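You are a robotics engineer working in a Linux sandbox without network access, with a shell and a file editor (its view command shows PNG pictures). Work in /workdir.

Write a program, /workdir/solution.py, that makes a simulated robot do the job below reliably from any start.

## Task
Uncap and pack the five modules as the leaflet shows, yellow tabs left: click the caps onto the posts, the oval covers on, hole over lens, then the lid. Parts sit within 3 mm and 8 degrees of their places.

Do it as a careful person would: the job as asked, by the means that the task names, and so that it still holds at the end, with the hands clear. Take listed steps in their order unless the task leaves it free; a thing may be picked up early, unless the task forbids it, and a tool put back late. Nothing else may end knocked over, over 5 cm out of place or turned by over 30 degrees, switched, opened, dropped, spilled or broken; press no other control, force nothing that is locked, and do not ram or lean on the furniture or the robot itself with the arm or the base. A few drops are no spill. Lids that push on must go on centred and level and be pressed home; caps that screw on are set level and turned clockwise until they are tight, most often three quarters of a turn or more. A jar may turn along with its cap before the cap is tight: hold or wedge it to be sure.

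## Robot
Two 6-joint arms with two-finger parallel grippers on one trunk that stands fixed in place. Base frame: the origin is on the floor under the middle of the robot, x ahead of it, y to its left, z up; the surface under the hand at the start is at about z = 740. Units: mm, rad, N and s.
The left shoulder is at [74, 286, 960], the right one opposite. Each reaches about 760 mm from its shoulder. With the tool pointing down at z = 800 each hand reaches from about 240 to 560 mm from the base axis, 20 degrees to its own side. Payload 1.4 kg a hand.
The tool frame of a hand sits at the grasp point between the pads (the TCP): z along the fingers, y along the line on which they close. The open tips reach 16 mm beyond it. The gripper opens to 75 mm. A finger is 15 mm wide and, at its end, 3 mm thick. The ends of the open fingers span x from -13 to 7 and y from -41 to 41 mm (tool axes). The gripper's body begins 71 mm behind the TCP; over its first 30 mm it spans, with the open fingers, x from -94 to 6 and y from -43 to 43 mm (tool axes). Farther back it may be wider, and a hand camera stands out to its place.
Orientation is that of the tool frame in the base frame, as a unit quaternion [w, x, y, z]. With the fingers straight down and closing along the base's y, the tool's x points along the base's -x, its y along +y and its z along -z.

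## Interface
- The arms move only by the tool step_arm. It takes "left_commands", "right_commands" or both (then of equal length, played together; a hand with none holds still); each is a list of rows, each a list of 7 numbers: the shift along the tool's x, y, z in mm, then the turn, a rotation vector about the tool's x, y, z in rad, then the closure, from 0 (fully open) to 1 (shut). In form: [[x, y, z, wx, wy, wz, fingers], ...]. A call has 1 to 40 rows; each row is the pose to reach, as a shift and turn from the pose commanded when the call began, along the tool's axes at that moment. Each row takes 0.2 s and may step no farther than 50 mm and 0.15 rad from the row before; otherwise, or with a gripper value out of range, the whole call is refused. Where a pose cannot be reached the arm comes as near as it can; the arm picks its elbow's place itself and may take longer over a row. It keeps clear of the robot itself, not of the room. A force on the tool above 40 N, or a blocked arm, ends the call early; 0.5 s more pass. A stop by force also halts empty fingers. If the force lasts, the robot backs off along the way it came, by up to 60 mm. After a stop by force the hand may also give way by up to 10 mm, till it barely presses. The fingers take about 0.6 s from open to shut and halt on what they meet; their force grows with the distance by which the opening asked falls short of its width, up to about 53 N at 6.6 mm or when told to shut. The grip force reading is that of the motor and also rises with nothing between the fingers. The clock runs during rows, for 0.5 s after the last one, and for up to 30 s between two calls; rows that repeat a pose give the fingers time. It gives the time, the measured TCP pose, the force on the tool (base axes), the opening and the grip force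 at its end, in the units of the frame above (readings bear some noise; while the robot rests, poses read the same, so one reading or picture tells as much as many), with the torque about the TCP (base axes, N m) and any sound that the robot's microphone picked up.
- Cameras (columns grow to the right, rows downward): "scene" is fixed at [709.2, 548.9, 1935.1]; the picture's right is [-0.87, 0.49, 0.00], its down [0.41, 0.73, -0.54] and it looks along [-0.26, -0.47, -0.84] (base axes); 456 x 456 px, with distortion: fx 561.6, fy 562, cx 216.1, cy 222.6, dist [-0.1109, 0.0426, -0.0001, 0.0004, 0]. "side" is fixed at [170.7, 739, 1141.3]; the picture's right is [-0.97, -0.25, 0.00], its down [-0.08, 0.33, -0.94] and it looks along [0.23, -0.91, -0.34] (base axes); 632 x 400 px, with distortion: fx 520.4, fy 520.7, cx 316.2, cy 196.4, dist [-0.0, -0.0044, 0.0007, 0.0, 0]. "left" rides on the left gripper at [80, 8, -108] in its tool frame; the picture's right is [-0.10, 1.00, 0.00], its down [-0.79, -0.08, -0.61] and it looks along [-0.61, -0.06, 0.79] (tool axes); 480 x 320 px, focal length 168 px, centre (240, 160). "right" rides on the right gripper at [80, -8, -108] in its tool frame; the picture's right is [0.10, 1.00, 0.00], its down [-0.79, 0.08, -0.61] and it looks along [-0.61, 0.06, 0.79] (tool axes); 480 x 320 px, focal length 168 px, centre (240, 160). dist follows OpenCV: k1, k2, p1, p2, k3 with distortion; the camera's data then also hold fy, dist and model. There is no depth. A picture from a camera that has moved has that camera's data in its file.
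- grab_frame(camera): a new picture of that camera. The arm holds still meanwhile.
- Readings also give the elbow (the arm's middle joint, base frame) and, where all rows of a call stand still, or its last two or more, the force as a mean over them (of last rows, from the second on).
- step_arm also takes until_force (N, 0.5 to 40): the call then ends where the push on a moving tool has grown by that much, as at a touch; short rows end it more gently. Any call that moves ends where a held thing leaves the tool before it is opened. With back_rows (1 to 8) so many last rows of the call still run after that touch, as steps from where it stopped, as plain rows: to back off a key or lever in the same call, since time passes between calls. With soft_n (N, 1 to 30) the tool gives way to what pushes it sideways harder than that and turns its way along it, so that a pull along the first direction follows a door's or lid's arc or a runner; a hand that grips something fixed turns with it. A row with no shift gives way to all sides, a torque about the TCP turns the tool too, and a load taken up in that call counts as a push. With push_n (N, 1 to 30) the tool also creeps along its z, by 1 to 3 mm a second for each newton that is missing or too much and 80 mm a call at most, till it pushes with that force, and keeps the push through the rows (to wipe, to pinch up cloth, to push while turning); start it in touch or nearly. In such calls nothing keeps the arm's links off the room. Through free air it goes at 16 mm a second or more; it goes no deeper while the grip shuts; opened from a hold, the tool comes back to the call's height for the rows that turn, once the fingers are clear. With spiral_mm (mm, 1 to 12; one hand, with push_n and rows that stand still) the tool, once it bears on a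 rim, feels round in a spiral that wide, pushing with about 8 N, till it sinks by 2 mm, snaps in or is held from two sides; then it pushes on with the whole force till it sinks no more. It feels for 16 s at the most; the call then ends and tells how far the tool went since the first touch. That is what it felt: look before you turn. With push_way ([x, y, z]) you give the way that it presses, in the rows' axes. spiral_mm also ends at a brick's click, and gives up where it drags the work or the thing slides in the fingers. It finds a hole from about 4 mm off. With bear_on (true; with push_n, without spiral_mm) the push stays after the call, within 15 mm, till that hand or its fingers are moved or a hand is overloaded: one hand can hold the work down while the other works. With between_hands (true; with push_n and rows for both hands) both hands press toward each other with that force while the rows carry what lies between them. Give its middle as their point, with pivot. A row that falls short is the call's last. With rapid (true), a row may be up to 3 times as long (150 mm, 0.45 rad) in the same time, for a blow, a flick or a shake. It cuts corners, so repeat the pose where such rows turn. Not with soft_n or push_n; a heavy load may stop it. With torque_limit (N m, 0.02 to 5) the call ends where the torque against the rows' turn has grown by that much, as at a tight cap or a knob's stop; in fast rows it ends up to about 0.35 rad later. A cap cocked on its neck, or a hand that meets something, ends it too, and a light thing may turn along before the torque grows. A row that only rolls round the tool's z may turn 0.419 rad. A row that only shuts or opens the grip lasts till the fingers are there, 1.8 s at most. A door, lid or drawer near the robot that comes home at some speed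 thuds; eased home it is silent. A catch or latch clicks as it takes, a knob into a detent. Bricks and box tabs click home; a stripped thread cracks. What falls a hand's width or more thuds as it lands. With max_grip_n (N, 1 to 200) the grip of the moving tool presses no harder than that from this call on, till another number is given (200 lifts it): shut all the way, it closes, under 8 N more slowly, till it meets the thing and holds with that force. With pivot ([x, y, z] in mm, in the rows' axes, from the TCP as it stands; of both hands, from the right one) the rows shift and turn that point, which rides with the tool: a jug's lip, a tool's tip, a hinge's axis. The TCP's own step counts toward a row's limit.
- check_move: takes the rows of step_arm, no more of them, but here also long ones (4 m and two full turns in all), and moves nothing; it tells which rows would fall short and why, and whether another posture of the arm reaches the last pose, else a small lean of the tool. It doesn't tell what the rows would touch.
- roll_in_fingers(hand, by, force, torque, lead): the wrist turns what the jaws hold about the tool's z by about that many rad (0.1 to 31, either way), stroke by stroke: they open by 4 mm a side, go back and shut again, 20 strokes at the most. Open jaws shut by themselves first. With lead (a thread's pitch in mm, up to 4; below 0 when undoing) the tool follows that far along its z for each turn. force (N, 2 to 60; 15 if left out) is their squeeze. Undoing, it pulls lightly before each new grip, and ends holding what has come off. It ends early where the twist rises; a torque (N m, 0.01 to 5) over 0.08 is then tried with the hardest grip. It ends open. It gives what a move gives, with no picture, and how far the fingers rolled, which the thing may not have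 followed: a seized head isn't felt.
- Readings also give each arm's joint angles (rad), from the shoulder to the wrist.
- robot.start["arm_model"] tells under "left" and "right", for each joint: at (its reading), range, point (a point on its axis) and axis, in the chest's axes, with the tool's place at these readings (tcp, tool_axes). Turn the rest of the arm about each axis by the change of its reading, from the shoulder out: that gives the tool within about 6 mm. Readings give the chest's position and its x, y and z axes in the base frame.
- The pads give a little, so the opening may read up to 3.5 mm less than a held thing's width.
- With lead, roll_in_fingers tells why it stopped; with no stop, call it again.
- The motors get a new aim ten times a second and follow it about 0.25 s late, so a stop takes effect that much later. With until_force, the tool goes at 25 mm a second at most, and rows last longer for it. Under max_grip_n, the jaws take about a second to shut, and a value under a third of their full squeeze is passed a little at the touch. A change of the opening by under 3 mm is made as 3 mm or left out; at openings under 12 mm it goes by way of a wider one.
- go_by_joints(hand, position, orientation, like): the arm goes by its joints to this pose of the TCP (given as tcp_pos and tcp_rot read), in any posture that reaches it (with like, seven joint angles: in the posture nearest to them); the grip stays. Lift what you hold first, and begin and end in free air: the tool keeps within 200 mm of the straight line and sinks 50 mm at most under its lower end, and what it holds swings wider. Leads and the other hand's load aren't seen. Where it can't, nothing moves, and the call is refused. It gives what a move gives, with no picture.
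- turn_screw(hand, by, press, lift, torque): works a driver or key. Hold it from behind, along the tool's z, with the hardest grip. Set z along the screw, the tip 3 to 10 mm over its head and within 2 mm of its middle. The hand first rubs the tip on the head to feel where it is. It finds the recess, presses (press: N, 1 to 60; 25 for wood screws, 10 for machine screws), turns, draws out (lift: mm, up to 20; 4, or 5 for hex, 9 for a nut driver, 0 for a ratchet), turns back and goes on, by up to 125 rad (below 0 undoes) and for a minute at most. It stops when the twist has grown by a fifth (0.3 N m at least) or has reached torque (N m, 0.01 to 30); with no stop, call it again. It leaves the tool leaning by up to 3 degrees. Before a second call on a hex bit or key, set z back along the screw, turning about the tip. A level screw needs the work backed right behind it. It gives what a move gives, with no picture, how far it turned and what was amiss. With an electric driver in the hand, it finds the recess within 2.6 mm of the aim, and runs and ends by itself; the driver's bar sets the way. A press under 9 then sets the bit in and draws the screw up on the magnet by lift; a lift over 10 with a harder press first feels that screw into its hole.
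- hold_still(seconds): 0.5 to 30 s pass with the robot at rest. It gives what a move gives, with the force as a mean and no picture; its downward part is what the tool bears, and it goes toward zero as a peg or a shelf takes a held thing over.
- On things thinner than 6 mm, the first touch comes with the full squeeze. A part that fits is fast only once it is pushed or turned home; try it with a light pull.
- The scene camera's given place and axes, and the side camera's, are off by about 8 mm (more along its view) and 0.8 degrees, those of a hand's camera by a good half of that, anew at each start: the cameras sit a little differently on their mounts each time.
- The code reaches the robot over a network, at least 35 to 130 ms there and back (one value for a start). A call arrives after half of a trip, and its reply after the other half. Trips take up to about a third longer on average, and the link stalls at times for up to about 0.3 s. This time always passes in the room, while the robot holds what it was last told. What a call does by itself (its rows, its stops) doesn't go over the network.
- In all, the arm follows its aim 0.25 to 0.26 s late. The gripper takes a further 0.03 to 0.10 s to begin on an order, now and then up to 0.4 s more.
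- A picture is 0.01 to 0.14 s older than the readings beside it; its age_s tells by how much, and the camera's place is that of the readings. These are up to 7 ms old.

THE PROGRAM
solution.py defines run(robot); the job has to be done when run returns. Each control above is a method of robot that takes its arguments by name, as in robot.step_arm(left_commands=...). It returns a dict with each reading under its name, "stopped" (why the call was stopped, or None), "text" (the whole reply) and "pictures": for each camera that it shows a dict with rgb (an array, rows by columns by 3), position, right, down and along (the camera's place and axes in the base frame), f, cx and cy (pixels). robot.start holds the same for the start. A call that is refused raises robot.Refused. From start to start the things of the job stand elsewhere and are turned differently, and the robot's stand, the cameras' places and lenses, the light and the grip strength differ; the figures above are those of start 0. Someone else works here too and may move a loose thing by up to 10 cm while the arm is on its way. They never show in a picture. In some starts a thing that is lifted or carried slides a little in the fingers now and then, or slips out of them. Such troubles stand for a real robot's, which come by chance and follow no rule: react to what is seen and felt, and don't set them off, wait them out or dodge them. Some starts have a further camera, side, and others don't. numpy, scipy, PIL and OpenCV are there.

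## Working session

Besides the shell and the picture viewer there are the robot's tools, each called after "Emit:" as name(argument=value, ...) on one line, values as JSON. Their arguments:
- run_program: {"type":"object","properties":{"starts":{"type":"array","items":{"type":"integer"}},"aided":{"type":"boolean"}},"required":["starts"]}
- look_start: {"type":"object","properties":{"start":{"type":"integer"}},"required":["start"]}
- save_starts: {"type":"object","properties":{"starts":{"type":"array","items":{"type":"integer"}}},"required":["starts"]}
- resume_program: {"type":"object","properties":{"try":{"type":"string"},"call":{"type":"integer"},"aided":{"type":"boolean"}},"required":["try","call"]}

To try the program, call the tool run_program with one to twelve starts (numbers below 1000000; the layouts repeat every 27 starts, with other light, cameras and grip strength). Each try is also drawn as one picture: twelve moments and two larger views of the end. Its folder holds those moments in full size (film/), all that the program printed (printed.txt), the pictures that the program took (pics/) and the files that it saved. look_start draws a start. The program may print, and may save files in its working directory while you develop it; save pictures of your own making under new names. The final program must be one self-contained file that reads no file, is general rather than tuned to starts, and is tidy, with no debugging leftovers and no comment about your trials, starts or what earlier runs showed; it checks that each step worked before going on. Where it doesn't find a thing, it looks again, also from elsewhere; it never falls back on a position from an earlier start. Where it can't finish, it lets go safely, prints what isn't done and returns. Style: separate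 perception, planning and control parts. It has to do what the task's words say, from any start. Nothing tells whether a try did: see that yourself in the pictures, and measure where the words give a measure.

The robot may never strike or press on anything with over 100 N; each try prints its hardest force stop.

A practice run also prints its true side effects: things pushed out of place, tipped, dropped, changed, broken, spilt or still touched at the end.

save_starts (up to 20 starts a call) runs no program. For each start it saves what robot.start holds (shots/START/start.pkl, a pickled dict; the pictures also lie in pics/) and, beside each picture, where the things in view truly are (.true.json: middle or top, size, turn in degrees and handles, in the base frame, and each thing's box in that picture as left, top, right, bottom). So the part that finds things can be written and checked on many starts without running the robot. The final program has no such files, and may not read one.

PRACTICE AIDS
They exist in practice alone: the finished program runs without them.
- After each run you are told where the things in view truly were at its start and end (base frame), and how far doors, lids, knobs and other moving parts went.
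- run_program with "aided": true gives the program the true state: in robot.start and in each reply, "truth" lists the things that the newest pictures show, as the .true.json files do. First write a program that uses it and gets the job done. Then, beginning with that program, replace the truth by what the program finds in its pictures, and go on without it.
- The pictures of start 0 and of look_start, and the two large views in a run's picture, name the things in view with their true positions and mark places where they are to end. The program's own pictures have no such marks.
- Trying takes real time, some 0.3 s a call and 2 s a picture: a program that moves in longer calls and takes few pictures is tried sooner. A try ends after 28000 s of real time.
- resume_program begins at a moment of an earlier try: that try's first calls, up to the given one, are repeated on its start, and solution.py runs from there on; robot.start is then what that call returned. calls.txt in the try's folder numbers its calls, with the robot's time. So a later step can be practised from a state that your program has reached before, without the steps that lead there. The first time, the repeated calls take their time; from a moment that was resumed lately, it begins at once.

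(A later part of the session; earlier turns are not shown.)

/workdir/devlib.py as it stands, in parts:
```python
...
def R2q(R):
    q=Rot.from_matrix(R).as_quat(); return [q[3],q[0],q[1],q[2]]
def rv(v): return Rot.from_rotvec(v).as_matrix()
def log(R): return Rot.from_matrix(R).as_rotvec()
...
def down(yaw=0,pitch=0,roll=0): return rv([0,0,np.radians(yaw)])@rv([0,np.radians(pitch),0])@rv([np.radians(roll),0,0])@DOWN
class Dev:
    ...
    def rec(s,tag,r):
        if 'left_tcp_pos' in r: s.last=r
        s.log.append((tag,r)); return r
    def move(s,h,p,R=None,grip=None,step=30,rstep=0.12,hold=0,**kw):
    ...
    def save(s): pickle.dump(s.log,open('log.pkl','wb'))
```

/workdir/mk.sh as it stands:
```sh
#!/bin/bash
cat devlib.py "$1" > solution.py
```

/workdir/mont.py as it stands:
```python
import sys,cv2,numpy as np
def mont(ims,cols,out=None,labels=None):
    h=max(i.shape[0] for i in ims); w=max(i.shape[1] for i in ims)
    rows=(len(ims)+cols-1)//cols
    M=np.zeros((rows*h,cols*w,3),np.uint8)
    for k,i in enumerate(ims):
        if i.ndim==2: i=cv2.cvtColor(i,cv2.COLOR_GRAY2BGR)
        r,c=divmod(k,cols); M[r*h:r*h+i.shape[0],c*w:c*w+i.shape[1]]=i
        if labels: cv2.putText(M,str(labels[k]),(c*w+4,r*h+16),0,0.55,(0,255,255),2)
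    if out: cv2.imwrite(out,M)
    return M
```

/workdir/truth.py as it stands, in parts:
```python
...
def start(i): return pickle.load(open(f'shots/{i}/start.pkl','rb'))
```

Emit:
run_program(starts=[0], aided=true)

```text
start 0: the program ran to its end; ended at 34 s after 39 calls; force stops 0; side effects: none; picture: runs/004_start0/film.png
truly, at the start (base frame, mm): blister strip middle [306.0, -141.0, 746.0], turned -94.0 degrees; sample module middle [430.0, 254.0, 758.0], turned -49.0 degrees; sample module middle [436.0, 149.0, 758.0], turned -144.0 degrees; sample module middle [373.0, 195.0, 758.0], turned 26.0 degrees; sample module middle [308.0, 241.0, 758.0], turned -104.0 degrees; sample module middle [315.0, 134.0, 758.0], turned 76.0 degrees; round transport cap middle [430.0, 254.0, 765.0], turned -49.0 degrees; oval face cover middle [667.0, -348.0, 745.0], turned 122.0 degrees; round transport cap middle [436.0, 149.0, 765.0], turned -144.0 degrees; oval face cover middle [463.0, -329.0, 753.0], turned 175.0 degrees; round transport cap middle [373.0, 195.0, 765.0], turned 26.0 degrees; oval face cover middle [510.0, -434.0, 753.0], turned 150.0 degrees; round transport cap middle [308.0, 241.0, 765.0], turned -104.0 degrees; oval face cover middle [389.0, -461.0, 745.0], turned 115.0 degrees; round transport cap middle [315.0, 134.0, 765.0], turned 76.0 degrees; oval face cover middle [472.0, -480.0, 753.0], turned -41.0 degrees
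truly, at the end (base frame, mm): blister strip middle [300.0, -55.0, 746.0], turned -94.0 degrees; sample module middle [430.0, 254.0, 758.0], turned -49.0 degrees; sample module middle [436.0, 149.0, 758.0], turned -144.0 degrees; sample module middle [373.0, 195.0, 758.0], turned 26.0 degrees; sample module middle [308.0, 241.0, 758.0], turned -104.0 degrees; sample module middle [315.0, 134.0, 758.0], turned 76.0 degrees; round transport cap middle [430.0, 254.0, 765.0], turned -49.0 degrees; oval face cover middle [667.0, -348.0, 745.0], turned 122.0 degrees; round transport cap middle [436.0, 149.0, 765.0], turned -144.0 degrees; oval face cover middle [463.0, -329.0, 753.0], turned 175.0 degrees; round transport cap middle [373.0, 195.0, 765.0], turned 26.0 degrees; oval face cover middle [510.0, -434.0, 753.0], turned 150.0 degrees; round transport cap middle [308.0, 241.0, 765.0], turned -104.0 degrees; oval face cover middle [389.0, -461.0, 745.0], turned 115.0 degrees; round transport cap middle [315.0, 134.0, 765.0], turned 76.0 degrees; oval face cover middle [472.0, -480.0, 753.0], turned -41.0 degrees

dict_keys(['stopped', 'text', 'taken', 'truth', 'pictures'])
0.9344751834869385
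left t 3.1 cmd [373. 195. 830.] err [-5.   1.1  5.1] [1.15 0.46 1.03] F [-2.6, -0.8, 0.1] w 75.0 0.1 None []
left t 4.0 cmd [373. 195. 800.] err [-0.1  0.3  8.3] [ 1.03 -0.11  0.46] F [-0.4, -0.4, 0.7] w 75.0 0.2 None []
left t 5.2 cmd [420. 195. 800.] err [ 5.4 -1.   4.9] [ 0.34 -2.52  0.57] F [-4.8, 0.7, 1.0] w 75.0 0.1 None []
left t 6.5 cmd [370. 195. 850.] err [11.3  3.5 -5. ] [ 0.69 -1.15 -0.34] F [3.9, -1.0, -0.9] w 75.0 0.0 None []
left t 7.9 cmd [400. 100. 850.] err [5.2 2.2 5.2] [-0.34 -2.64 -1.15] F [-4.7, 2.3, -0.1] w 75.0 0.1 None []
left t 9.9 cmd [300. 250. 950.] err [11.1  0.2 -2.6] [ 0.8  -1.37  1.26] F [3.7, -0.5, 0.1] w 75.0 0.1 None []
right t 11.6 cmd [ 420. -130.  900.] err [-0.9 -2.8  3.9] [ 0.8  -0.11  0.8 ] F [-5.4, -2.9, -1.0] w 75.0 0.2 None []
right t 12.9 cmd [ 420. -130.  830.] err [ 0.2 -1.1 12.8] [0.57 0.46 0.46] F [0.5, 0.4, 0.7] w 75.0 0.1 None []
right t 13.9 cmd [ 470. -130.  800.] err [2.3 6.1 5.5] [ 1.15 -1.26 -0.57] F [-6.0, -2.2, 0.0] w 75.0 0.1 None []
right t 15.4 cmd [ 360. -130.  800.] err [-9.1 -4.2 -6.5] [-0.8   3.09  0.8 ] F [3.5, 2.0, -1.0] w 75.0 0.0 None []
right t 16.6 cmd [ 306. -141.  800.] err [-4.2 -3.4 -3.3] [-0.46  2.29  0.57] F [2.9, 1.6, -0.6] w 75.0 0.0 None []
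right t 17.7 cmd [ 306. -141.  850.] err [ 1.7 -0.9 -9.4] [0.69 0.11 0.34] F [0.2, -1.4, -0.5] w 75.0 0.1 None []
right t 20.1 cmd [ 463. -329.  850.] err [3.8 1.9 6.2] [-0.11 -2.06 -1.15] F [-5.5, 1.1, -0.6] w 75.0 0.0 None []
right t 21.2 cmd [ 463. -329.  790.] err [-3.4  1.8 10. ] [ 0.11  0.69 -0.57] F [1.1, 0.2, 1.1] w 75.0 0.0 None []
right t 22.3 cmd [ 510. -329.  790.] err [ 9.4 -0.8  8.4] [-0.11 -3.21 -0.46] F [-6.8, 0.1, 0.7] w 75.0 0.1 None []
right t 24.4 cmd [ 330. -380.  850.] err [-1.1  2.2 -3.3] [ 0.11  1.38 -0.92] F [2.9, -0.1, -0.3] w 75.0 0.1 None []
right t 25.5 cmd [ 330. -380.  790.] err [-4.8  1.6  5.8] [ 0.    1.03 -0.34] F [1.1, 0.2, 1.0] w 75.0 0.0 None []
right t 27.4 cmd [ 330. -300.  950.] err [  3.6  -2.2 -12.3] [ 0.11 -0.23  1.03] F [-0.9, -0.6, -2.3] w 75.0 0.0 None []
right t 29.6 cmd [ 520. -220.  900.] err [-12.2  -3.1  -2.8] [0.12 2.57 0.86] F [-4.6, -0.8, -0.5] w 75.0 0.0 None []
right t 31.0 cmd [ 520. -120.  900.] err [1.6 2.5 4.6] [ 1.08 -1.1   1.71] F [-5.6, -1.6, -0.9] w 75.0 0.1 None []
right t 33.5 cmd [ 330. -300.  950.] err [10.1 -0.1 -2.4] [-1.03 -1.15 -1.37] F [2.8, 0.2, 0.8] w 75.0 0.1 None []
16.456560850143433
```

```bash
cd /workdir; ls runs/004_start0 runs/004_start0/pics | head -60; head -40 runs/004_start0/printed.txt | cut -c1-400; head -5 runs/004_start0/calls.txt | cut -c1-300
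```

```text
runs/004_start0:
calls.txt
film
film.png
log.pkl
pics
printed.txt
solution.py

runs/004_start0/pics:
000_left.json
000_left.png
000_right.json
000_right.png
000_scene.json
000_scene.png
000_side.json
000_side.png
002_left.json
002_left.png
004_left.json
004_left.png
006_left.json
006_left.png
009_left.json
009_left.png
012_left.json
012_left.png
016_right.json
016_right.png
018_right.json
018_right.png
020_right.json
020_right.png
022_right.json
022_right.png
025_right.json
025_right.png
028_right.json
028_right.png
030_right.json
030_right.png
033_right.json
033_right.png
035_right.json
035_right.png
037_right.json
037_right.png
041_right.json
041_right.png
043_right.json
043_right.png
/workdir/runs/004_start0 ['.link', 'solution.py', 'printed.txt', 'pics'] ['Refused', 'start']
left t 1.6 cmd [330. 150. 900.] err [-3.4 -0.2  8.6] [ 0.69 -0.57  1.38] F [0.2, -0.3, 1.1] w 75.0 0.1 None []
time_s: 1.6
left_tcp_pos: [326.6, 149.8, 908.6]
left_tcp_rot: [0.005, -0.012, 1.0, 0.006]
left_force: [0.2, -0.3, 1.1]
left_wrist_torque: [0.04, 0.05, 0.02]
left_gripper_width: 75.0
left_finger_force: 0.1
left_joint angles: [0.456, 0.305, 0.0, 1.756, 1.077, 1.587, 0.48]
left_elbow: [148.9, 256.1, 1212.0]
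right_tcp_pos: [322.7, -227.5, 954.8]
right_tcp_rot: [0.002, -0.004, 1.0, 0.005]
right_force: [-0.1, 0.0, 0.2]
right_wrist_torque: [0.0, -0.06, 0.03]
right_gripper_width: 75.0
right_finger_force: 0.0
right_joint angles: [0.229, 0.164, 0.0, 1.747, 1.223, 1.56, 0.222]
right_elbow: [121.0, -286.1, 1220.0]
left joints allow a turn about the tool's z of: [2.618, -1.571]
chest position: [0.1, -0.1, 960.1]
chest axes: [[1.0, 0.0, 0.0], [0.0, 1.0, 0.0], [0.0, 0.0, 1.0]]
dict_keys(['stopped', 'text', 'time_s', 'left_tcp_pos', 'left_tcp_rot', 'left_force', 'left_wrist_torque', 'left_gripper_width', 'left_finger_force', 'left_joint angles', 'left_elbow', 'right_tcp_pos', 'right_tcp_rot', 'right_force', 'right_wrist_torque', 'right_gripper_width', 'right_finger_force', 'right_joint angles', 'right_elbow', "left joints allow a turn about the tool's z of", 'chest posit
0.5194940567016602
taken
dict_keys(['stopped', 'text', 'taken', 'truth', 'pictures'])
0.9344751834869385
left t 3.1 cmd [373. 195. 830.] err [-5.   1.1  5.1] [1.15 0.46 1.03] F [-2.6, -0.8, 0.1] w 75.0 0.1 None []
left t 4.0 cmd [373. 195. 800.] err [-0.1  0.3  8.3] [ 1.03 -0.11  0.46] F [-0.4, -0.4, 0.7] w 75.0 0.2 None []
left t 5.2 cmd [420. 195. 800.] err [ 5.4 -1.   4.9] [ 0.34 -2.52  0.57] F [-4.8, 0.7, 1.0] w 75.0 0.1 None []
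left t 6.5 cmd [370. 195. 850.] err [11.3  3.5 -5. ] [ 0.69 -1.15 -0.34] F [3.9, -1.0, -0.9] w 75.0 0.0 None []
left t 7.9 cmd [400. 100. 850.] err [5.2 2.2 5.2] [-0.34 -2.64 -1.15] F [-4.7, 2.3, -0.1] w 75.0 0.1 None []
left t 9.9 cmd [300. 250. 950.] err [11.1  0.2 -2.6] [ 0.8  -1.37  1.26] F [3.7, -0.5, 0.1] w 75.0 0.1 None []
right t 11.6 cmd [ 420. -130.  900.] err [-0.9 -2.8  3.9] [ 0.8  -0.11  0.8 ] F [-5.4, -2.9, -1.0] w 75.0 0.2 None []
right t 12.9 cmd [ 420. -130.  830.] err [ 0.2 -1.1 12.8] [0.57 0.46 0.46] F [0.5, 0.4, 0.7] w 75.0 0.1 None []
right t 13.9 cmd [ 470. -130.  800.] err [2.3 6.1 5.5] [ 1.15 -1.26 -0.57] F [-6.0, -2.2, 0.0] w 75.0 0.1 None []
right t 15.4 cmd [ 360. -130.  800.] err [-9.1 -4.2 -6.5] [-0.8   3.09  0.8 ] F [3.5, 2.0, -1.0] w 75.0 0.0 None []
right t 16.6 cmd [ 306. -141.  800.] err [-4.2 -3.4 -3.3] [-0.46  2.29  0.57] F [2.9, 1.6, -0.6] w 75.0 0.0 None []
right t 17.7 cmd [ 306. -141.  850.] err [ 1.7 -0.9 -9.4] [0.69 0.11 0.34] F [0.2, -1.4, -0.5] w 75.0 0.1 None []
right t 20.1 cmd [ 463. -329.  850.] err [3.8 1.9 6.2] [-0.11 -2.06 -1.15] F [-5.5, 1.1, -0.6] w 75.0 0.0 None []
1 1.6 s step_arm
2 1.7 s grab_frame
3 3.1 s step_arm
4 3.2 s grab_frame
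5 4.0 s step_arm
```

```bash
cd /workdir; python3 -c "
from mont import *
P='runs/004_start0/pics/'
def L(n,box=(100,20,380,240),s=2.5):
    im=cv2.imread(P+n+'.png'); x0,y0,x1,y1=box
    return cv2.resize(im[y0:y1,x0:x1],None,fx=s,fy=s,interpolation=cv2.INTER_CUBIC)
n=['006_left','009_left','020_right','022_right','030_right','033_right']
mont([L(a) for a in n],2,'v/a.png',n)
n=['025_right','037_right','041_right','043_right']
mont([L(a,(0,0,480,320),1.6) for a in n],2,'v/b.png',n)
"
```

```text
(no output)
```

View /workdir/v/a.png

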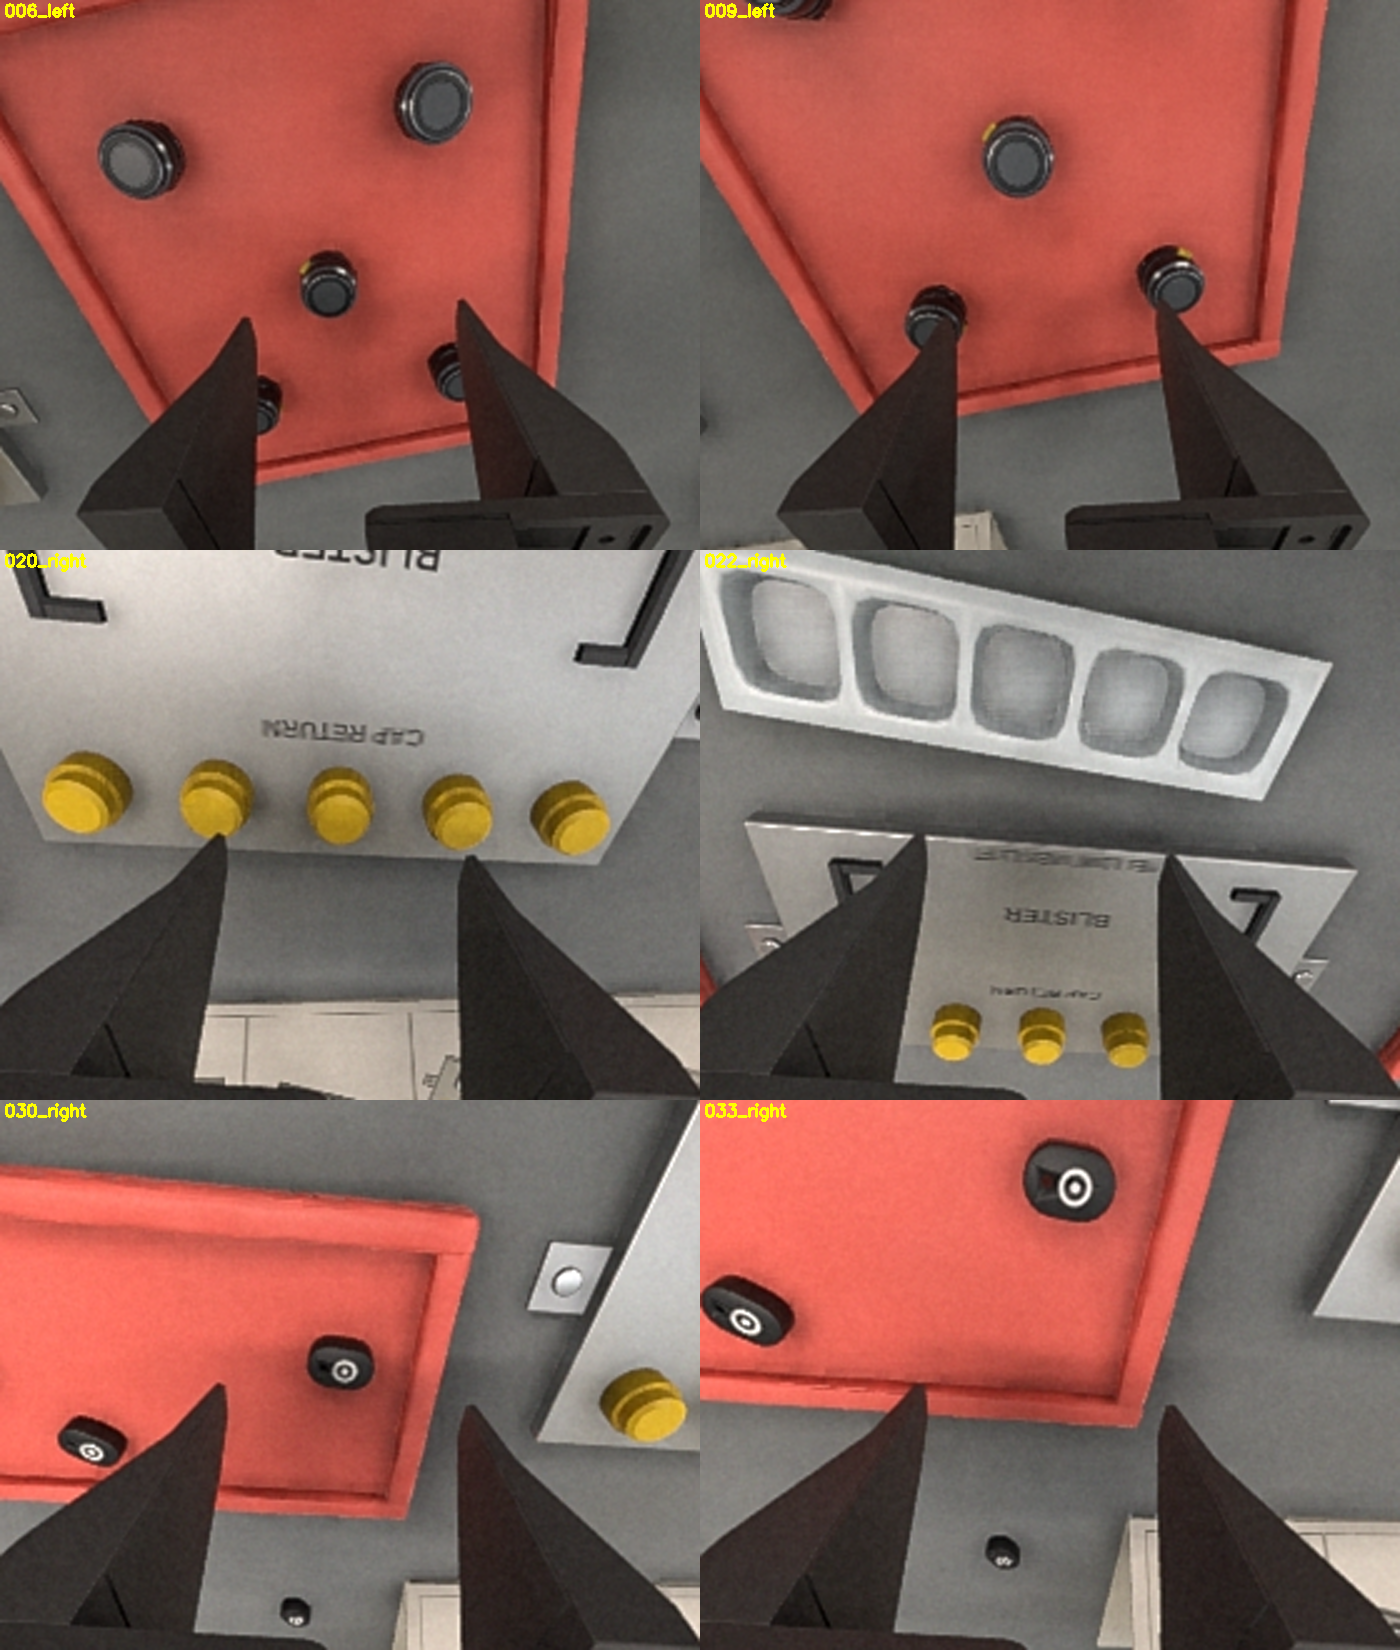

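View /workdir/v/b.png

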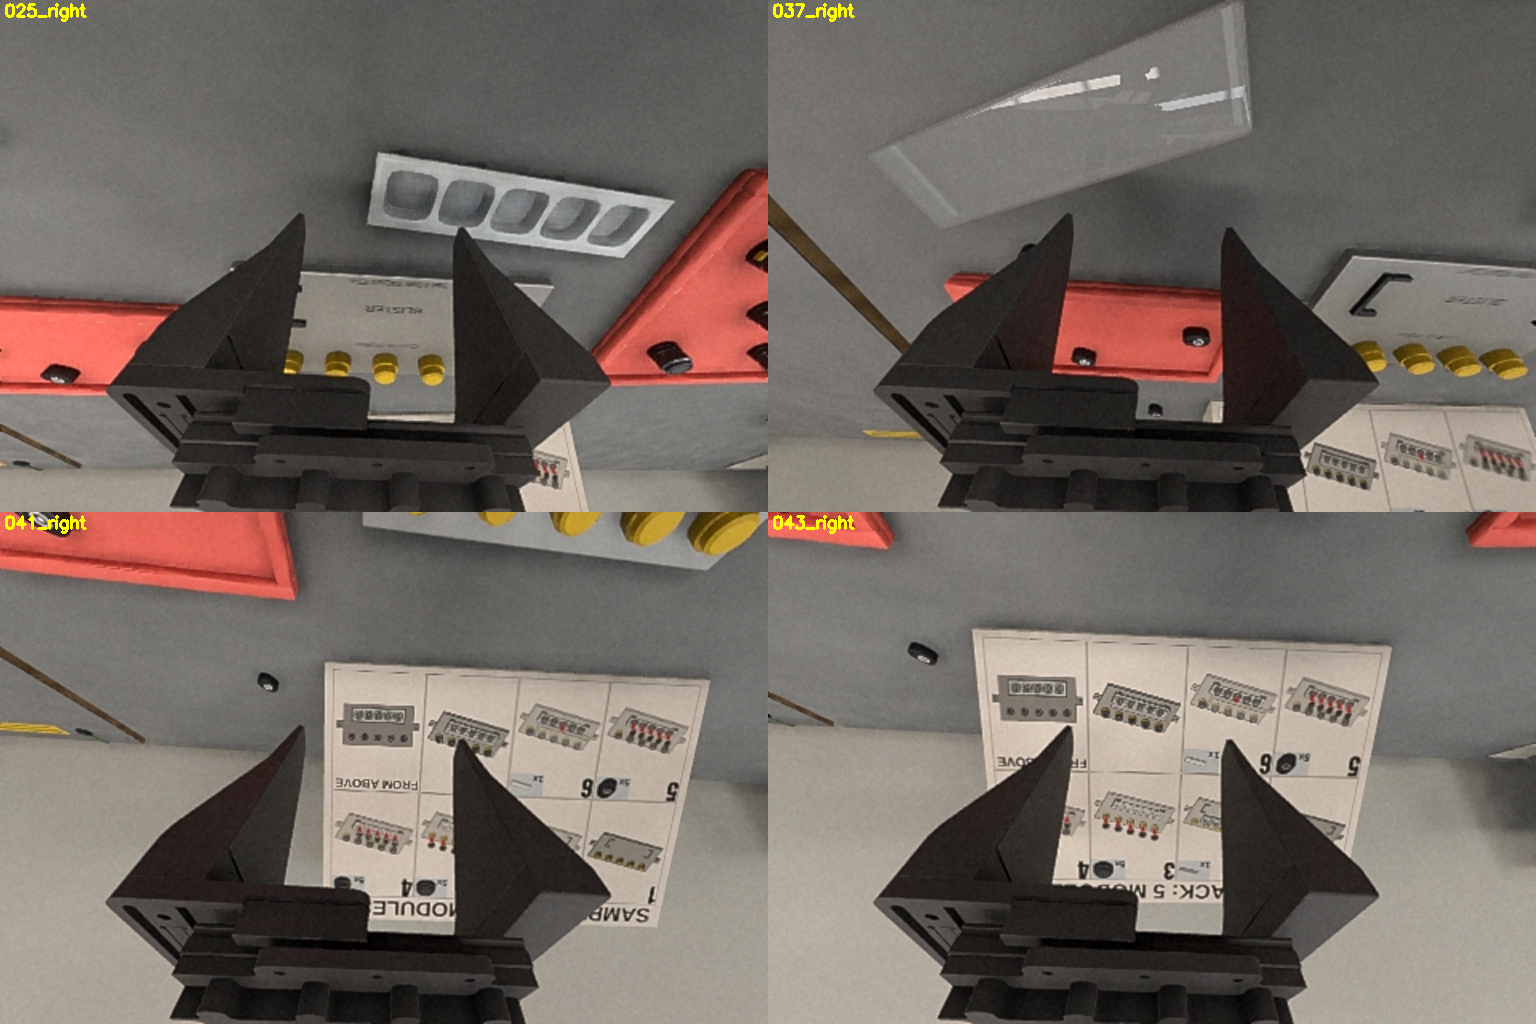

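```bash
cd /workdir; cat >> devlib.py <<'E'
J6=[0,1,3,4,5,6]
class Kin:
    def __init__(s,start,h):
        m=start['arm_model'][h]; c=np.array(start['chest position'])
        s.q0=np.array(m['at'])[J6]; s.pt=np.array(m['point'])[J6]+c; s.ax=np.array(m['axis'])[J6]
        s.ax/=np.linalg.norm(s.ax,axis=1)[:,None]
        s.p0=np.array(m['tcp'])+c; u,_,v=np.linalg.svd(np.array(m['tool_axes']).T); s.R0=u@v
        s.rng=np.array(m['range'])[J6]
    def fk(s,q,jac=False):
        R=np.eye(3); t=np.zeros(3); A=[];P=[]
        for i in range(6):
            A.append(R@s.ax[i]); P.append(R@s.pt[i]+t)
            Ri=rv(s.ax[i]*(q[i]-s.q0[i])); t=R@(s.pt[i]-Ri@s.pt[i])+t; R=R@Ri
        p=R@s.p0+t
        if not jac: return p,R@s.R0
        A=np.array(A);P=np.array(P)
        return p,R@s.R0,np.vstack([np.cross(A,p-P).T,A.T])
    def ik(s,p,R,q):
        q=np.array(q,float)
        for _ in range(40):
            pp,RR,J=s.fk(q,True); e=np.r_[p-pp,log(R@RR.T)]
            W=np.array([1,1,1,200,200,200.])
            dq=np.linalg.solve((J*W[:,None]).T@(J*W[:,None])+1e-2*np.eye(6),(J*W[:,None]).T@(e*W))
            q+=dq*min(1,0.3/max(1e-9,abs(dq).max()))
            if abs(dq).max()<1e-7: break
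        return q
def jq(r,h): return np.array(r[h+'_joint angles'])[J6]
E
cat > a1.py <<'E'
from devlib import *
L=pickle.load(open('runs/004_start0/log.pkl','rb')); S=L[0][1]
K={h:Kin(S,h) for h in('left','right')}
prev={h:K[h].q0 for h in K}
for tag,r in L[1:]:
    if tag[0]!='move': continue
    _,h,p,R,kw=tag; q=jq(r,h); pf,Rf=K[h].fk(q); qc=K[h].ik(p,R,q)
    print(h[0],'fkerr',pf-r[h+'_tcp_pos'],'dq',np.degrees(q-prev[h]).round(),'q-qc mrad',(1000*(q-qc)).round())
    prev[h]=q
print(K['left'].rng); print(L[2][1]['pictures']['left'].keys(), L[2][1]['taken'])
E
python3 a1.py
```

```text
l fkerr [ 0.02 -0.29  0.12] dq [-19.  -1.  19. -17.   0. -17.] q-qc mrad [ 11. -25.  -5.  26.  16.  35.]
l fkerr [ 0.59 -0.38  0.44] dq [ -9.  11.   2. -12.   0. -10.] q-qc mrad [  7. -18.   4.  23.  17.  25.]
l fkerr [ 0.07  0.27 -0.22] dq [-0.  4.  1. -5.  0. -1.] q-qc mrad [  5. -15. -14.  33.  17.  14.]
l fkerr [-0.13  0.37 -0.3 ] dq [ -2.   8. -13.   3.   0.  -2.] q-qc mrad [  4. -27.  19. -32.  17.  15.]
l fkerr [ 0.03 -0.06 -0.03] dq [  1. -11.   8.   4.   0.   0.] q-qc mrad [ -9.  30. -27. -16.  17. -14.]
l fkerr [ 0.   -0.34  0.51] dq [ 11.  10. -19.   7.  -0.  10.] q-qc mrad [ -2. -34.  26. -36.  14. -23.]
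l fkerr [-0.25 -0.41 -0.15] dq [-17. -33.  25.   9.   0. -15.] q-qc mrad [  1.  22. -17. -26.  17.  21.]
r fkerr [-0.12  0.19  0.48] dq [  9.  29. -30.   1.  -0.   9.] q-qc mrad [ -8. -16.   8.   2. -12. -24.]
r fkerr [0.48 0.45 0.5 ] dq [  0.   4.   8. -11.   0.   1.] q-qc mrad [ -6. -15. -28.  43. -12. -15.]
r fkerr [-0.39  0.34  0.42] dq [ -2.  13. -16.   1.   0.  -1.] q-qc mrad [  6. -21.  12. -18. -11.  16.]
r fkerr [0.27 0.38 0.16] dq [  5. -19.  38. -15.  -0.   4.] q-qc mrad [ -2.  30. -10.  34. -12. -17.]
r fkerr [-0.08 -0.14  0.15] dq [  2. -10.  15.  -6.   0.   2.] q-qc mrad [ -8.  24. -13.  27. -12. -19.]
r fkerr [-0.    0.    0.04] dq [-0. -6. -3.  7.  0.  0.] q-qc mrad [-10.  20.  16. -38. -12. -17.]
r fkerr [0.13 0.28 0.26] dq [-32.  22. -39.  15.   1. -30.] q-qc mrad [  4. -28.  17. -24.   0.  23.]
r fkerr [ 0.28 -0.43 -0.43] dq [-0.  6.  4. -7.  0. -1.] q-qc mrad [  2. -16. -10.  38.   0.  13.]
r fkerr [0.62 0.22 0.31] dq [  0.  11. -21.   6.   0.   0.] q-qc mrad [ -1. -34.  22. -45.   0.   7.]
r fkerr [ 0.58 -0.19  0.38] dq [-11. -39.  55. -11.   0. -10.] q-qc mrad [  5.  23. -13.  13.   3.  20.]
r fkerr [ 0.12 -0.22  0.31] dq [ -0.   6.   6. -12.   0.  -1.] q-qc mrad [  1. -16.  -3.  36.   3.   8.]
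r fkerr [0.53 0.03 0.36] dq [ 14. -14. -17.  30.  -0.  12.] q-qc mrad [ -5.  18.  26. -48.  -2. -23.]
r fkerr [ 0.24 -0.12  0.04] dq [ 11.  16. -11. -32.   4.  10.] q-qc mrad [ -8. -11.  15.  36. -20. -16.]
r fkerr [0.18 0.2  0.56] dq [ 13.   7. -11.   2.   6.  11.] q-qc mrad [ -3. -20.  19. -31. -24. -25.]
r fkerr [-0.04  0.1   0.45] dq [-23. -23.  19.  32.  -9. -17.] q-qc mrad [  7.  20. -19. -21.  19.  30.]
[[-2.58  3.02]
 [-1.54  2.06]
 [ 0.03  3.05]
 [-1.54  1.54]
 [ 0.03  3.11]
 [-2.06  2.06]]
dict_keys(['position', 'right', 'down', 'along', 'f', 'cx', 'cy', 'age_s', 'rgb']) 
```

```bash
cd /workdir; cat > e2.py <<'E'
def run(robot):
    D=Dev(robot); S=robot.start
    for h,p in (('right',[400,-200,880]),('left',[400,200,880])):
        K=Kin(S,h); R=down()
        r=D.rec(('gbj',h,p,R),robot.go_by_joints(hand=h,position=p,orientation=R2q(R))); D.cmd[h]=(np.array(p,float),R)
        print(r['text'])
        q0=K.ik(np.array(p),R,jq(r,h))
        seq=list(range(0,70,6))+list(range(66,-70,-6))+list(range(-66,1,6))
        for k in seq:
            q=q0+k*1e-3*np.array([0.4,1,1,1,1,1]); pp,RR=K.fk(q); D.move(h,pp,RR)
        D.rec(('hold',h),robot.hold_still(seconds=2))
        for k in [50,-50,50,52,54,56,58,60,62,-30,-32,-34,-36,-38,-40,-42]:
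            q=q0+k*1e-3*np.array([0.4,1,1,1,1,1]); pp,RR=K.fk(q); D.move(h,pp,RR,hold=1)
    print(robot.check_move(left_commands=[[0,0,10,0,0,0,0],[400,0,10,0,0,0,0]]))
    D.save()
E
./mk.sh e2.py
```

```text
(no output)
```

Emit:
run_program(starts=[0,5])

```text
start 0: the program ran to its end; ended at 118 s after 131 calls; force stops 0; side effects: none; picture: runs/005_start0/film.png
truly, at the start (base frame, mm): blister strip middle [306.0, -141.0, 746.0], turned -94.0 degrees; sample module middle [430.0, 254.0, 758.0], turned -49.0 degrees; sample module middle [436.0, 149.0, 758.0], turned -144.0 degrees; sample module middle [373.0, 195.0, 758.0], turned 26.0 degrees; sample module middle [308.0, 241.0, 758.0], turned -104.0 degrees; sample module middle [315.0, 134.0, 758.0], turned 76.0 degrees; round transport cap middle [430.0, 254.0, 765.0], turned -49.0 degrees; oval face cover middle [667.0, -348.0, 745.0], turned 122.0 degrees; round transport cap middle [436.0, 149.0, 765.0], turned -144.0 degrees; oval face cover middle [463.0, -329.0, 753.0], turned 175.0 degrees; round transport cap middle [373.0, 195.0, 765.0], turned 26.0 degrees; oval face cover middle [510.0, -434.0, 753.0], turned 150.0 degrees; round transport cap middle [308.0, 241.0, 765.0], turned -104.0 degrees; oval face cover middle [389.0, -461.0, 745.0], turned 115.0 degrees; round transport cap middle [315.0, 134.0, 765.0], turned 76.0 degrees; oval face cover middle [472.0, -480.0, 753.0], turned -41.0 degrees
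truly, at the end (base frame, mm): blister strip middle [306.0, -141.0, 746.0], turned -94.0 degrees; sample module middle [430.0, 254.0, 758.0], turned -49.0 degrees; sample module middle [436.0, 149.0, 758.0], turned -144.0 degrees; sample module middle [373.0, 195.0, 758.0], turned 26.0 degrees; sample module middle [308.0, 241.0, 758.0], turned -104.0 degrees; sample module middle [315.0, 134.0, 758.0], turned 76.0 degrees; round transport cap middle [430.0, 254.0, 765.0], turned -49.0 degrees; oval face cover middle [667.0, -348.0, 745.0], turned 122.0 degrees; round transport cap middle [436.0, 149.0, 765.0], turned -144.0 degrees; oval face cover middle [463.0, -329.0, 753.0], turned 175.0 degrees; round transport cap middle [373.0, 195.0, 765.0], turned 26.0 degrees; oval face cover middle [510.0, -434.0, 753.0], turned 150.0 degrees; round transport cap middle [308.0, 241.0, 765.0], turned -104.0 degrees; oval face cover middle [389.0, -461.0, 745.0], turned 115.0 degrees; round transport cap middle [315.0, 134.0, 765.0], turned 76.0 degrees; oval face cover middle [472.0, -480.0, 753.0], turned -41.0 degrees
14] [-1.94 -2.98 -0.48] F [0.6, 0.7, 1.2] w 75.0 0.1 None []
left t 97.8 cmd [400. 200. 880.] err [10.9 -2.1 10.3] [-1.72 -3.09 -0.57] F [-0.3, 0.4, 1.2] w 75.0 0.0 None []
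left t 101.6 cmd [369.17 207.78 857.64] err [ 9.63 -3.48  7.36] [-1.77 -2.71 -0.71] F [0.6, 0.0, 1.8] w 75.0 0.1 None []
left t 103.0 cmd [429.45 193.91 907.9 ] err [-12.15   3.49 -13.1 ] [1.79 3.41 0.88] F [-1.0, 1.0, -3.2] w 75.0 0.1 None []
left t 104.4 cmd [369.17 207.78 857.64] err [10.43 -3.08  5.56] [-1.99 -2.72 -0.58] F [0.9, -0.1, 0.3] w 75.0 0.0 None []
left t 105.4 cmd [367.92 208.12 856.86] err [11.38 -2.52  6.24] [-1.86 -2.89 -0.65] F [1.1, 0.5, 1.2] w 75.0 0.1 None []
left t 106.4 cmd [366.67 208.47 856.09] err [10.53 -2.47  6.31] [-1.72 -2.84 -0.47] F [-1.0, 1.1, 0.9] w 75.0 0.0 None []
left t 107.4 cmd [365.42 208.82 855.33] err [11.18 -2.52  7.27] [-1.94 -2.9  -0.4 ] F [0.1, 1.6, 0.8] w 75.0 0.0 None []
left t 108.4 cmd [364.17 209.17 854.58] err [ 9.73 -2.87  7.32] [-1.7  -2.73 -0.34] F [-0.7, 0.2, 1.7] w 75.0 0.1 None []
left t 109.4 cmd [362.92 209.52 853.83] err [ 9.58 -3.12  7.67] [-1.81 -2.79 -0.38] F [0.3, 1.2, 0.6] w 75.0 0.1 None []
left t 110.4 cmd [361.67 209.88 853.1 ] err [10.73 -3.08  8.  ] [-1.78 -2.97 -0.21] F [0.2, 0.2, 1.3] w 75.0 0.1 None []
left t 111.8 cmd [417.9  196.14 896.08] err [-10.4    2.96 -13.28] [1.96 3.47 0.64] F [0.5, -0.8, -0.4] w 75.0 0.1 None []
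left t 112.8 cmd [419.07 195.9  897.23] err [ -9.67   1.8  -13.03] [1.79 3.21 0.72] F [2.1, -0.4, -0.8] w 75.0 0.1 None []
left t 113.7 cmd [420.23 195.67 898.38] err [-10.43   2.63 -14.18] [1.97 3.53 0.8 ] F [-0.9, -1.0, -0.9] w 75.0 0.0 None []
left t 114.7 cmd [421.4  195.44 899.54] err [ -9.8    3.16 -14.74] [1.59 3.5  0.63] F [2.2, -0.3, -1.4] w 75.0 0.1 None []
left t 115.7 cmd [422.56 195.21 900.71] err [-10.56   3.29 -15.71] [1.66 3.7  0.71] F [0.2, -0.3, -1.8] w 75.0 0.1 None []
left t 116.7 cmd [423.71 194.99 901.88] err [-10.41   2.91 -15.48] [1.72 3.55 0.68] F [-0.4, -0.5, -1.2] w 75.0 0.1 None []
left t 117.7 cmd [424.87 194.77 903.07] err [-10.37   2.63 -15.67] [1.69 3.62 0.42] F [1.5, -0.9, -1.5] w 75.0 0.1 None []
{'stopped': None, 'text': "left hand would fall short: row 2 (row 2: the arm would meet the robot's body; short by 143.0 mm and 0.0 rad; no clear posture reaches the last pose from here)", 'left hand would fall short': "row 2 (row 2: the arm would meet the robot's body; short by 143.0 mm and 0.0 rad; no clear posture reaches the last pose from here)", 'pictures': {}}

start 5: the program ran to its end; ended at 111 s after 131 calls; force stops 0; side effects: none; picture: runs/005_start5/film.png
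truly, at the start (base frame, mm): blister strip middle [356.0, -287.0, 746.0], turned -90.0 degrees; sample module middle [416.0, 344.0, 758.0], turned -50.0 degrees; sample module middle [420.0, 239.0, 758.0], turned -145.0 degrees; sample module middle [358.0, 286.0, 758.0], turned 25.0 degrees; sample module middle [294.0, 333.0, 758.0], turned -105.0 degrees; sample module middle [299.0, 226.0, 758.0], turned 75.0 degrees; round transport cap middle [416.0, 344.0, 765.0], turned -50.0 degrees; oval face cover middle [544.0, -48.0, 745.0], turned 6.0 degrees; round transport cap middle [420.0, 239.0, 765.0], turned -145.0 degrees; oval face cover middle [432.0, -285.0, 753.0], turned -1.0 degrees; round transport cap middle [358.0, 286.0, 765.0], turned 25.0 degrees; oval face cover middle [610.0, -281.0, 745.0], turned 162.0 degrees; round transport cap middle [294.0, 333.0, 765.0], turned -105.0 degrees; oval face cover middle [582.0, -379.0, 745.0], turned -127.0 degrees; round transport cap middle [299.0, 226.0, 765.0], turned 75.0 degrees; oval face cover middle [427.0, -385.0, 753.0], turned -151.0 degrees
truly, at the end (base frame, mm): blister strip middle [356.0, -287.0, 746.0], turned -90.0 degrees; sample module middle [416.0, 344.0, 758.0], turned -50.0 degrees; sample module middle [420.0, 239.0, 758.0], turned -145.0 degrees; sample module middle [358.0, 286.0, 758.0], turned 25.0 degrees; sample module middle [294.0, 333.0, 758.0], turned -105.0 degrees; sample module middle [299.0, 226.0, 758.0], turned 75.0 degrees; round transport cap middle [416.0, 344.0, 765.0], turned -50.0 degrees; oval face cover middle [544.0, -48.0, 745.0], turned 6.0 degrees; round transport cap middle [420.0, 239.0, 765.0], turned -145.0 degrees; oval face cover middle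 [432.0, -285.0, 753.0], turned -1.0 degrees; round transport cap middle [358.0, 286.0, 765.0], turned 25.0 degrees; oval face cover middle [610.0, -281.0, 745.0], turned 162.0 degrees; round transport cap middle [294.0, 333.0, 765.0], turned -105.0 degrees; oval face cover middle [582.0, -379.0, 745.0], turned -127.0 degrees; round transport cap middle [299.0, 226.0, 765.0], turned 75.0 degrees; oval face cover middle [427.0, -385.0, 753.0], turned -151.0 degrees
4] [-1.71 -2.87 -0.36] F [1.0, 1.7, 1.1] w 75.0 0.1 None []
left t 92.3 cmd [400. 200. 880.] err [10.2 -1.  10. ] [-1.83 -3.09 -0.23] F [0.8, -0.5, 0.3] w 75.0 0.0 None []
left t 96.0 cmd [369.18 207.79 857.61] err [ 9.42 -2.29  7.59] [-1.85 -2.73 -0.24] F [-0.4, 1.1, 0.0] w 75.0 0.1 None []
left t 97.3 cmd [429.44 193.9  907.92] err [-10.34   1.3  -13.62] [1.7  3.29 0.54] F [0.5, -1.5, -0.7] w 75.0 0.0 None []
left t 98.7 cmd [369.18 207.79 857.61] err [10.72 -3.49  7.59] [-1.73 -2.62 -0.13] F [0.5, 0.3, 0.4] w 75.0 0.1 None []
left t 99.6 cmd [367.93 208.13 856.83] err [10.37 -2.83  7.97] [-1.6  -2.56 -0.07] F [-0.6, -0.4, 0.6] w 75.0 0.1 None []
left t 100.6 cmd [366.69 208.48 856.06] err [10.91 -3.08  8.14] [-1.82 -2.62 -0.11] F [0.9, 0.9, 1.7] w 75.0 0.1 None []
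left t 101.5 cmd [365.44 208.83 855.3 ] err [11.36 -2.73  8.  ] [-1.82 -2.79 -0.28] F [-0.3, 0.1, 0.4] w 75.0 0.2 None []
left t 102.5 cmd [364.19 209.18 854.55] err [12.21 -3.38  8.45] [-1.89 -2.99  0.12] F [0.3, 0.5, 1.7] w 75.0 0.1 None []
left t 103.4 cmd [362.94 209.53 853.81] err [10.26 -2.83  7.69] [-1.77 -2.48  0.21] F [-0.3, 2.0, 1.2] w 75.0 0.1 None []
left t 104.4 cmd [361.68 209.89 853.07] err [ 9.62 -2.39  7.33] [-1.88 -2.41  0.17] F [-0.1, -0.8, 1.5] w 75.0 0.0 None []
left t 105.7 cmd [417.89 196.13 896.1 ] err [-12.69   3.57 -14.  ] [1.96 3.47 0.53] F [-1.0, -1.1, -1.0] w 75.0 0.1 None []
left t 106.7 cmd [419.06 195.9  897.24] err [-10.96   3.   -14.34] [1.81 3.2  0.38] F [1.3, -0.5, -2.2] w 75.0 0.1 None []
left t 107.6 cmd [420.22 195.66 898.39] err [-12.02   2.34 -15.39] [1.66 3.51 0.1 ] F [-0.6, -0.8, -1.8] w 75.0 0.0 None []
left t 108.6 cmd [421.39 195.43 899.55] err [-11.89   2.17 -15.55] [1.73 3.59 0.18] F [-0.6, -1.3, -2.1] w 75.0 0.1 None []
left t 109.5 cmd [422.55 195.21 900.72] err [-11.65   2.29 -15.62] [1.91 3.68 0.26] F [-0.3, 0.4, -1.3] w 75.0 0.1 None []
left t 110.5 cmd [423.7  194.98 901.9 ] err [ -9.5    1.22 -14.5 ] [1.64 3.41 0.11] F [0.6, -1.1, -1.0] w 75.0 0.1 None []
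left t 111.4 cmd [424.86 194.76 903.09] err [-10.06   0.84 -15.39] [1.7  3.5  0.19] F [0.7, -2.2, -1.4] w 75.0 0.0 None []
{'stopped': None, 'text': "left hand would fall short: row 2 (row 2: the arm would meet the robot's body; short by 143.0 mm and 0.0 rad; no clear posture reaches the last pose from here)", 'left hand would fall short': "row 2 (row 2: the arm would meet the robot's body; short by 143.0 mm and 0.0 rad; no clear posture reaches the last pose from here)", 'pictures': {}}
```

```bash
cd /workdir; python3 -c "import matplotlib; print(matplotlib.__version__)"; python3 -c "import cv2,scipy,numpy; print(cv2.__version__,scipy.__version__,numpy.__version__)"; python3 -c "import torch"; python3 -c "import sklearn"; python3 -c "import numba"; which gcc; cat > plot.py <<'E'
import numpy as np,cv2
COL=[(200,0,0),(0,0,220),(0,150,0),(0,140,220),(160,0,160),(120,120,0),(0,0,0),(120,120,120)]
def plot(series,title='',w=450,h=300,dots=True,lines=True):
    im=np.full((h,w,3),255,np.uint8)
    X=np.concatenate([np.asarray(s[0],float) for s in series]);Y=np.concatenate([np.asarray(s[1],float) for s in series])
    x0,x1,y0,y1=X.min(),X.max()+1e-9,Y.min(),Y.max()+1e-9
    f=lambda x,y:(int(45+(x-x0)/(x1-x0)*(w-55)),int(h-20-(y-y0)/(y1-y0)*(h-40)))
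    for k in range(5):
        y=y0+(y1-y0)*k/4; cv2.line(im,f(x0,y),f(x1,y),(225,)*3); cv2.putText(im,'%.3g'%y,(0,f(x0,y)[1]+4),0,0.38,(0,0,0))
        x=x0+(x1-x0)*k/4; cv2.line(im,f(x,y0),f(x,y1),(225,)*3); cv2.putText(im,'%.4g'%x,(f(x,y0)[0]-18,h-5),0,0.38,(0,0,0))
    for k,s in enumerate(series):
        P=[f(x,y) for x,y in zip(s[0],s[1])]
        if lines: cv2.polylines(im,[np.array(P)],False,COL[k%8],1,cv2.LINE_AA)
        if dots:
            for p in P: cv2.circle(im,p,2,COL[k%8],-1)
    cv2.putText(im,title,(50,14),0,0.5,(0,0,0)); return im
E
cat > a2.py <<'E'
from devlib import *
from plot import *; from mont import *
ser=[[] for _ in range(6)]; 
for run in ['005_start0','005_start5']:
  L=pickle.load(open(f'runs/{run}/log.pkl','rb')); S=L[0][1]
  for h in ('right','left'):
    K=Kin(S,h); E=[];T=[]
    for tag,r in L[1:]:
        if tag[0] not in('move','gbj') or tag[1]!=h: continue
        q=jq(r,h); qc=K.ik(tag[2],tag[3],q); E.append(1000*(q-qc))
        J=K.fk(q,True)[2]; T.append(J.T@np.r_[np.array(r[h+'_force'])/1000,r[h+'_wrist_torque']])
    E=np.array(E);T=np.array(T)
    for j in range(6): ser[j].append((np.arange(len(E)),E[:,j]))
    print(run,h,[np.polyfit(E[:,j]/1000,T[:,j],1).round(2) for j in range(6)])
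mont([plot(ser[j],'J%d q-qc'%(j+1)) for j in range(6)],3,'v/a.png')
E
python3 a2.py; sed -n 1,3p runs/005_start0/calls.txt
```

```text
4.12.0 1.16.1 2.3.5
005_start0 right [array([13.61,  0.02]), array([17.72,  0.07]), array([24.76,  0.02]), array([4.22, 0.02]), array([-1.05,  0.  ]), array([4.42, 0.  ])]
005_start0 left [array([20.04, -0.02]), array([16.9 , -0.05]), array([21.58, -0.08]), array([-0.82, -0.06]), array([-0.89,  0.02]), array([ 3.86, -0.  ])]
005_start5 right [array([19.83,  0.04]), array([16.19,  0.07]), array([19.65, -0.01]), array([-3.08,  0.02]), array([-0.17, -0.02]), array([ 4.39, -0.  ])]
005_start5 left [array([22.44,  0.05]), array([17.68, -0.01]), array([18.22, -0.11]), array([ 0.73, -0.08]), array([-1.55, -0.01]), array([3.78, 0.01])]
1 1.1 s go_by_joints
2 1.8 s step_arm
3 2.6 s step_armTraceback (most recent call last):
  File "<string>", line 1, in <module>
    import matplotlib; print(matplotlib.__version__)
    ^^^^^^^^^^^^^^^^^
ModuleNotFoundError: No module named 'matplotlib'
Traceback (most recent call last):
  File "<string>", line 1, in <module>
    import torch
ModuleNotFoundError: No module named 'torch'
Traceback (most recent call last):
  File "<string>", line 1, in <module>
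    import sklearn
ModuleNotFoundError: No module named 'sklearn'
Traceback (most recent call last):
  File "<string>", line 1, in <module>
    import numba
ModuleNotFoundError: No module named 'numba'
which: no gcc in (/usr/local/sbin:/usr/local/bin:/usr/sbin:/usr/bin:/sbin:/bin)
```

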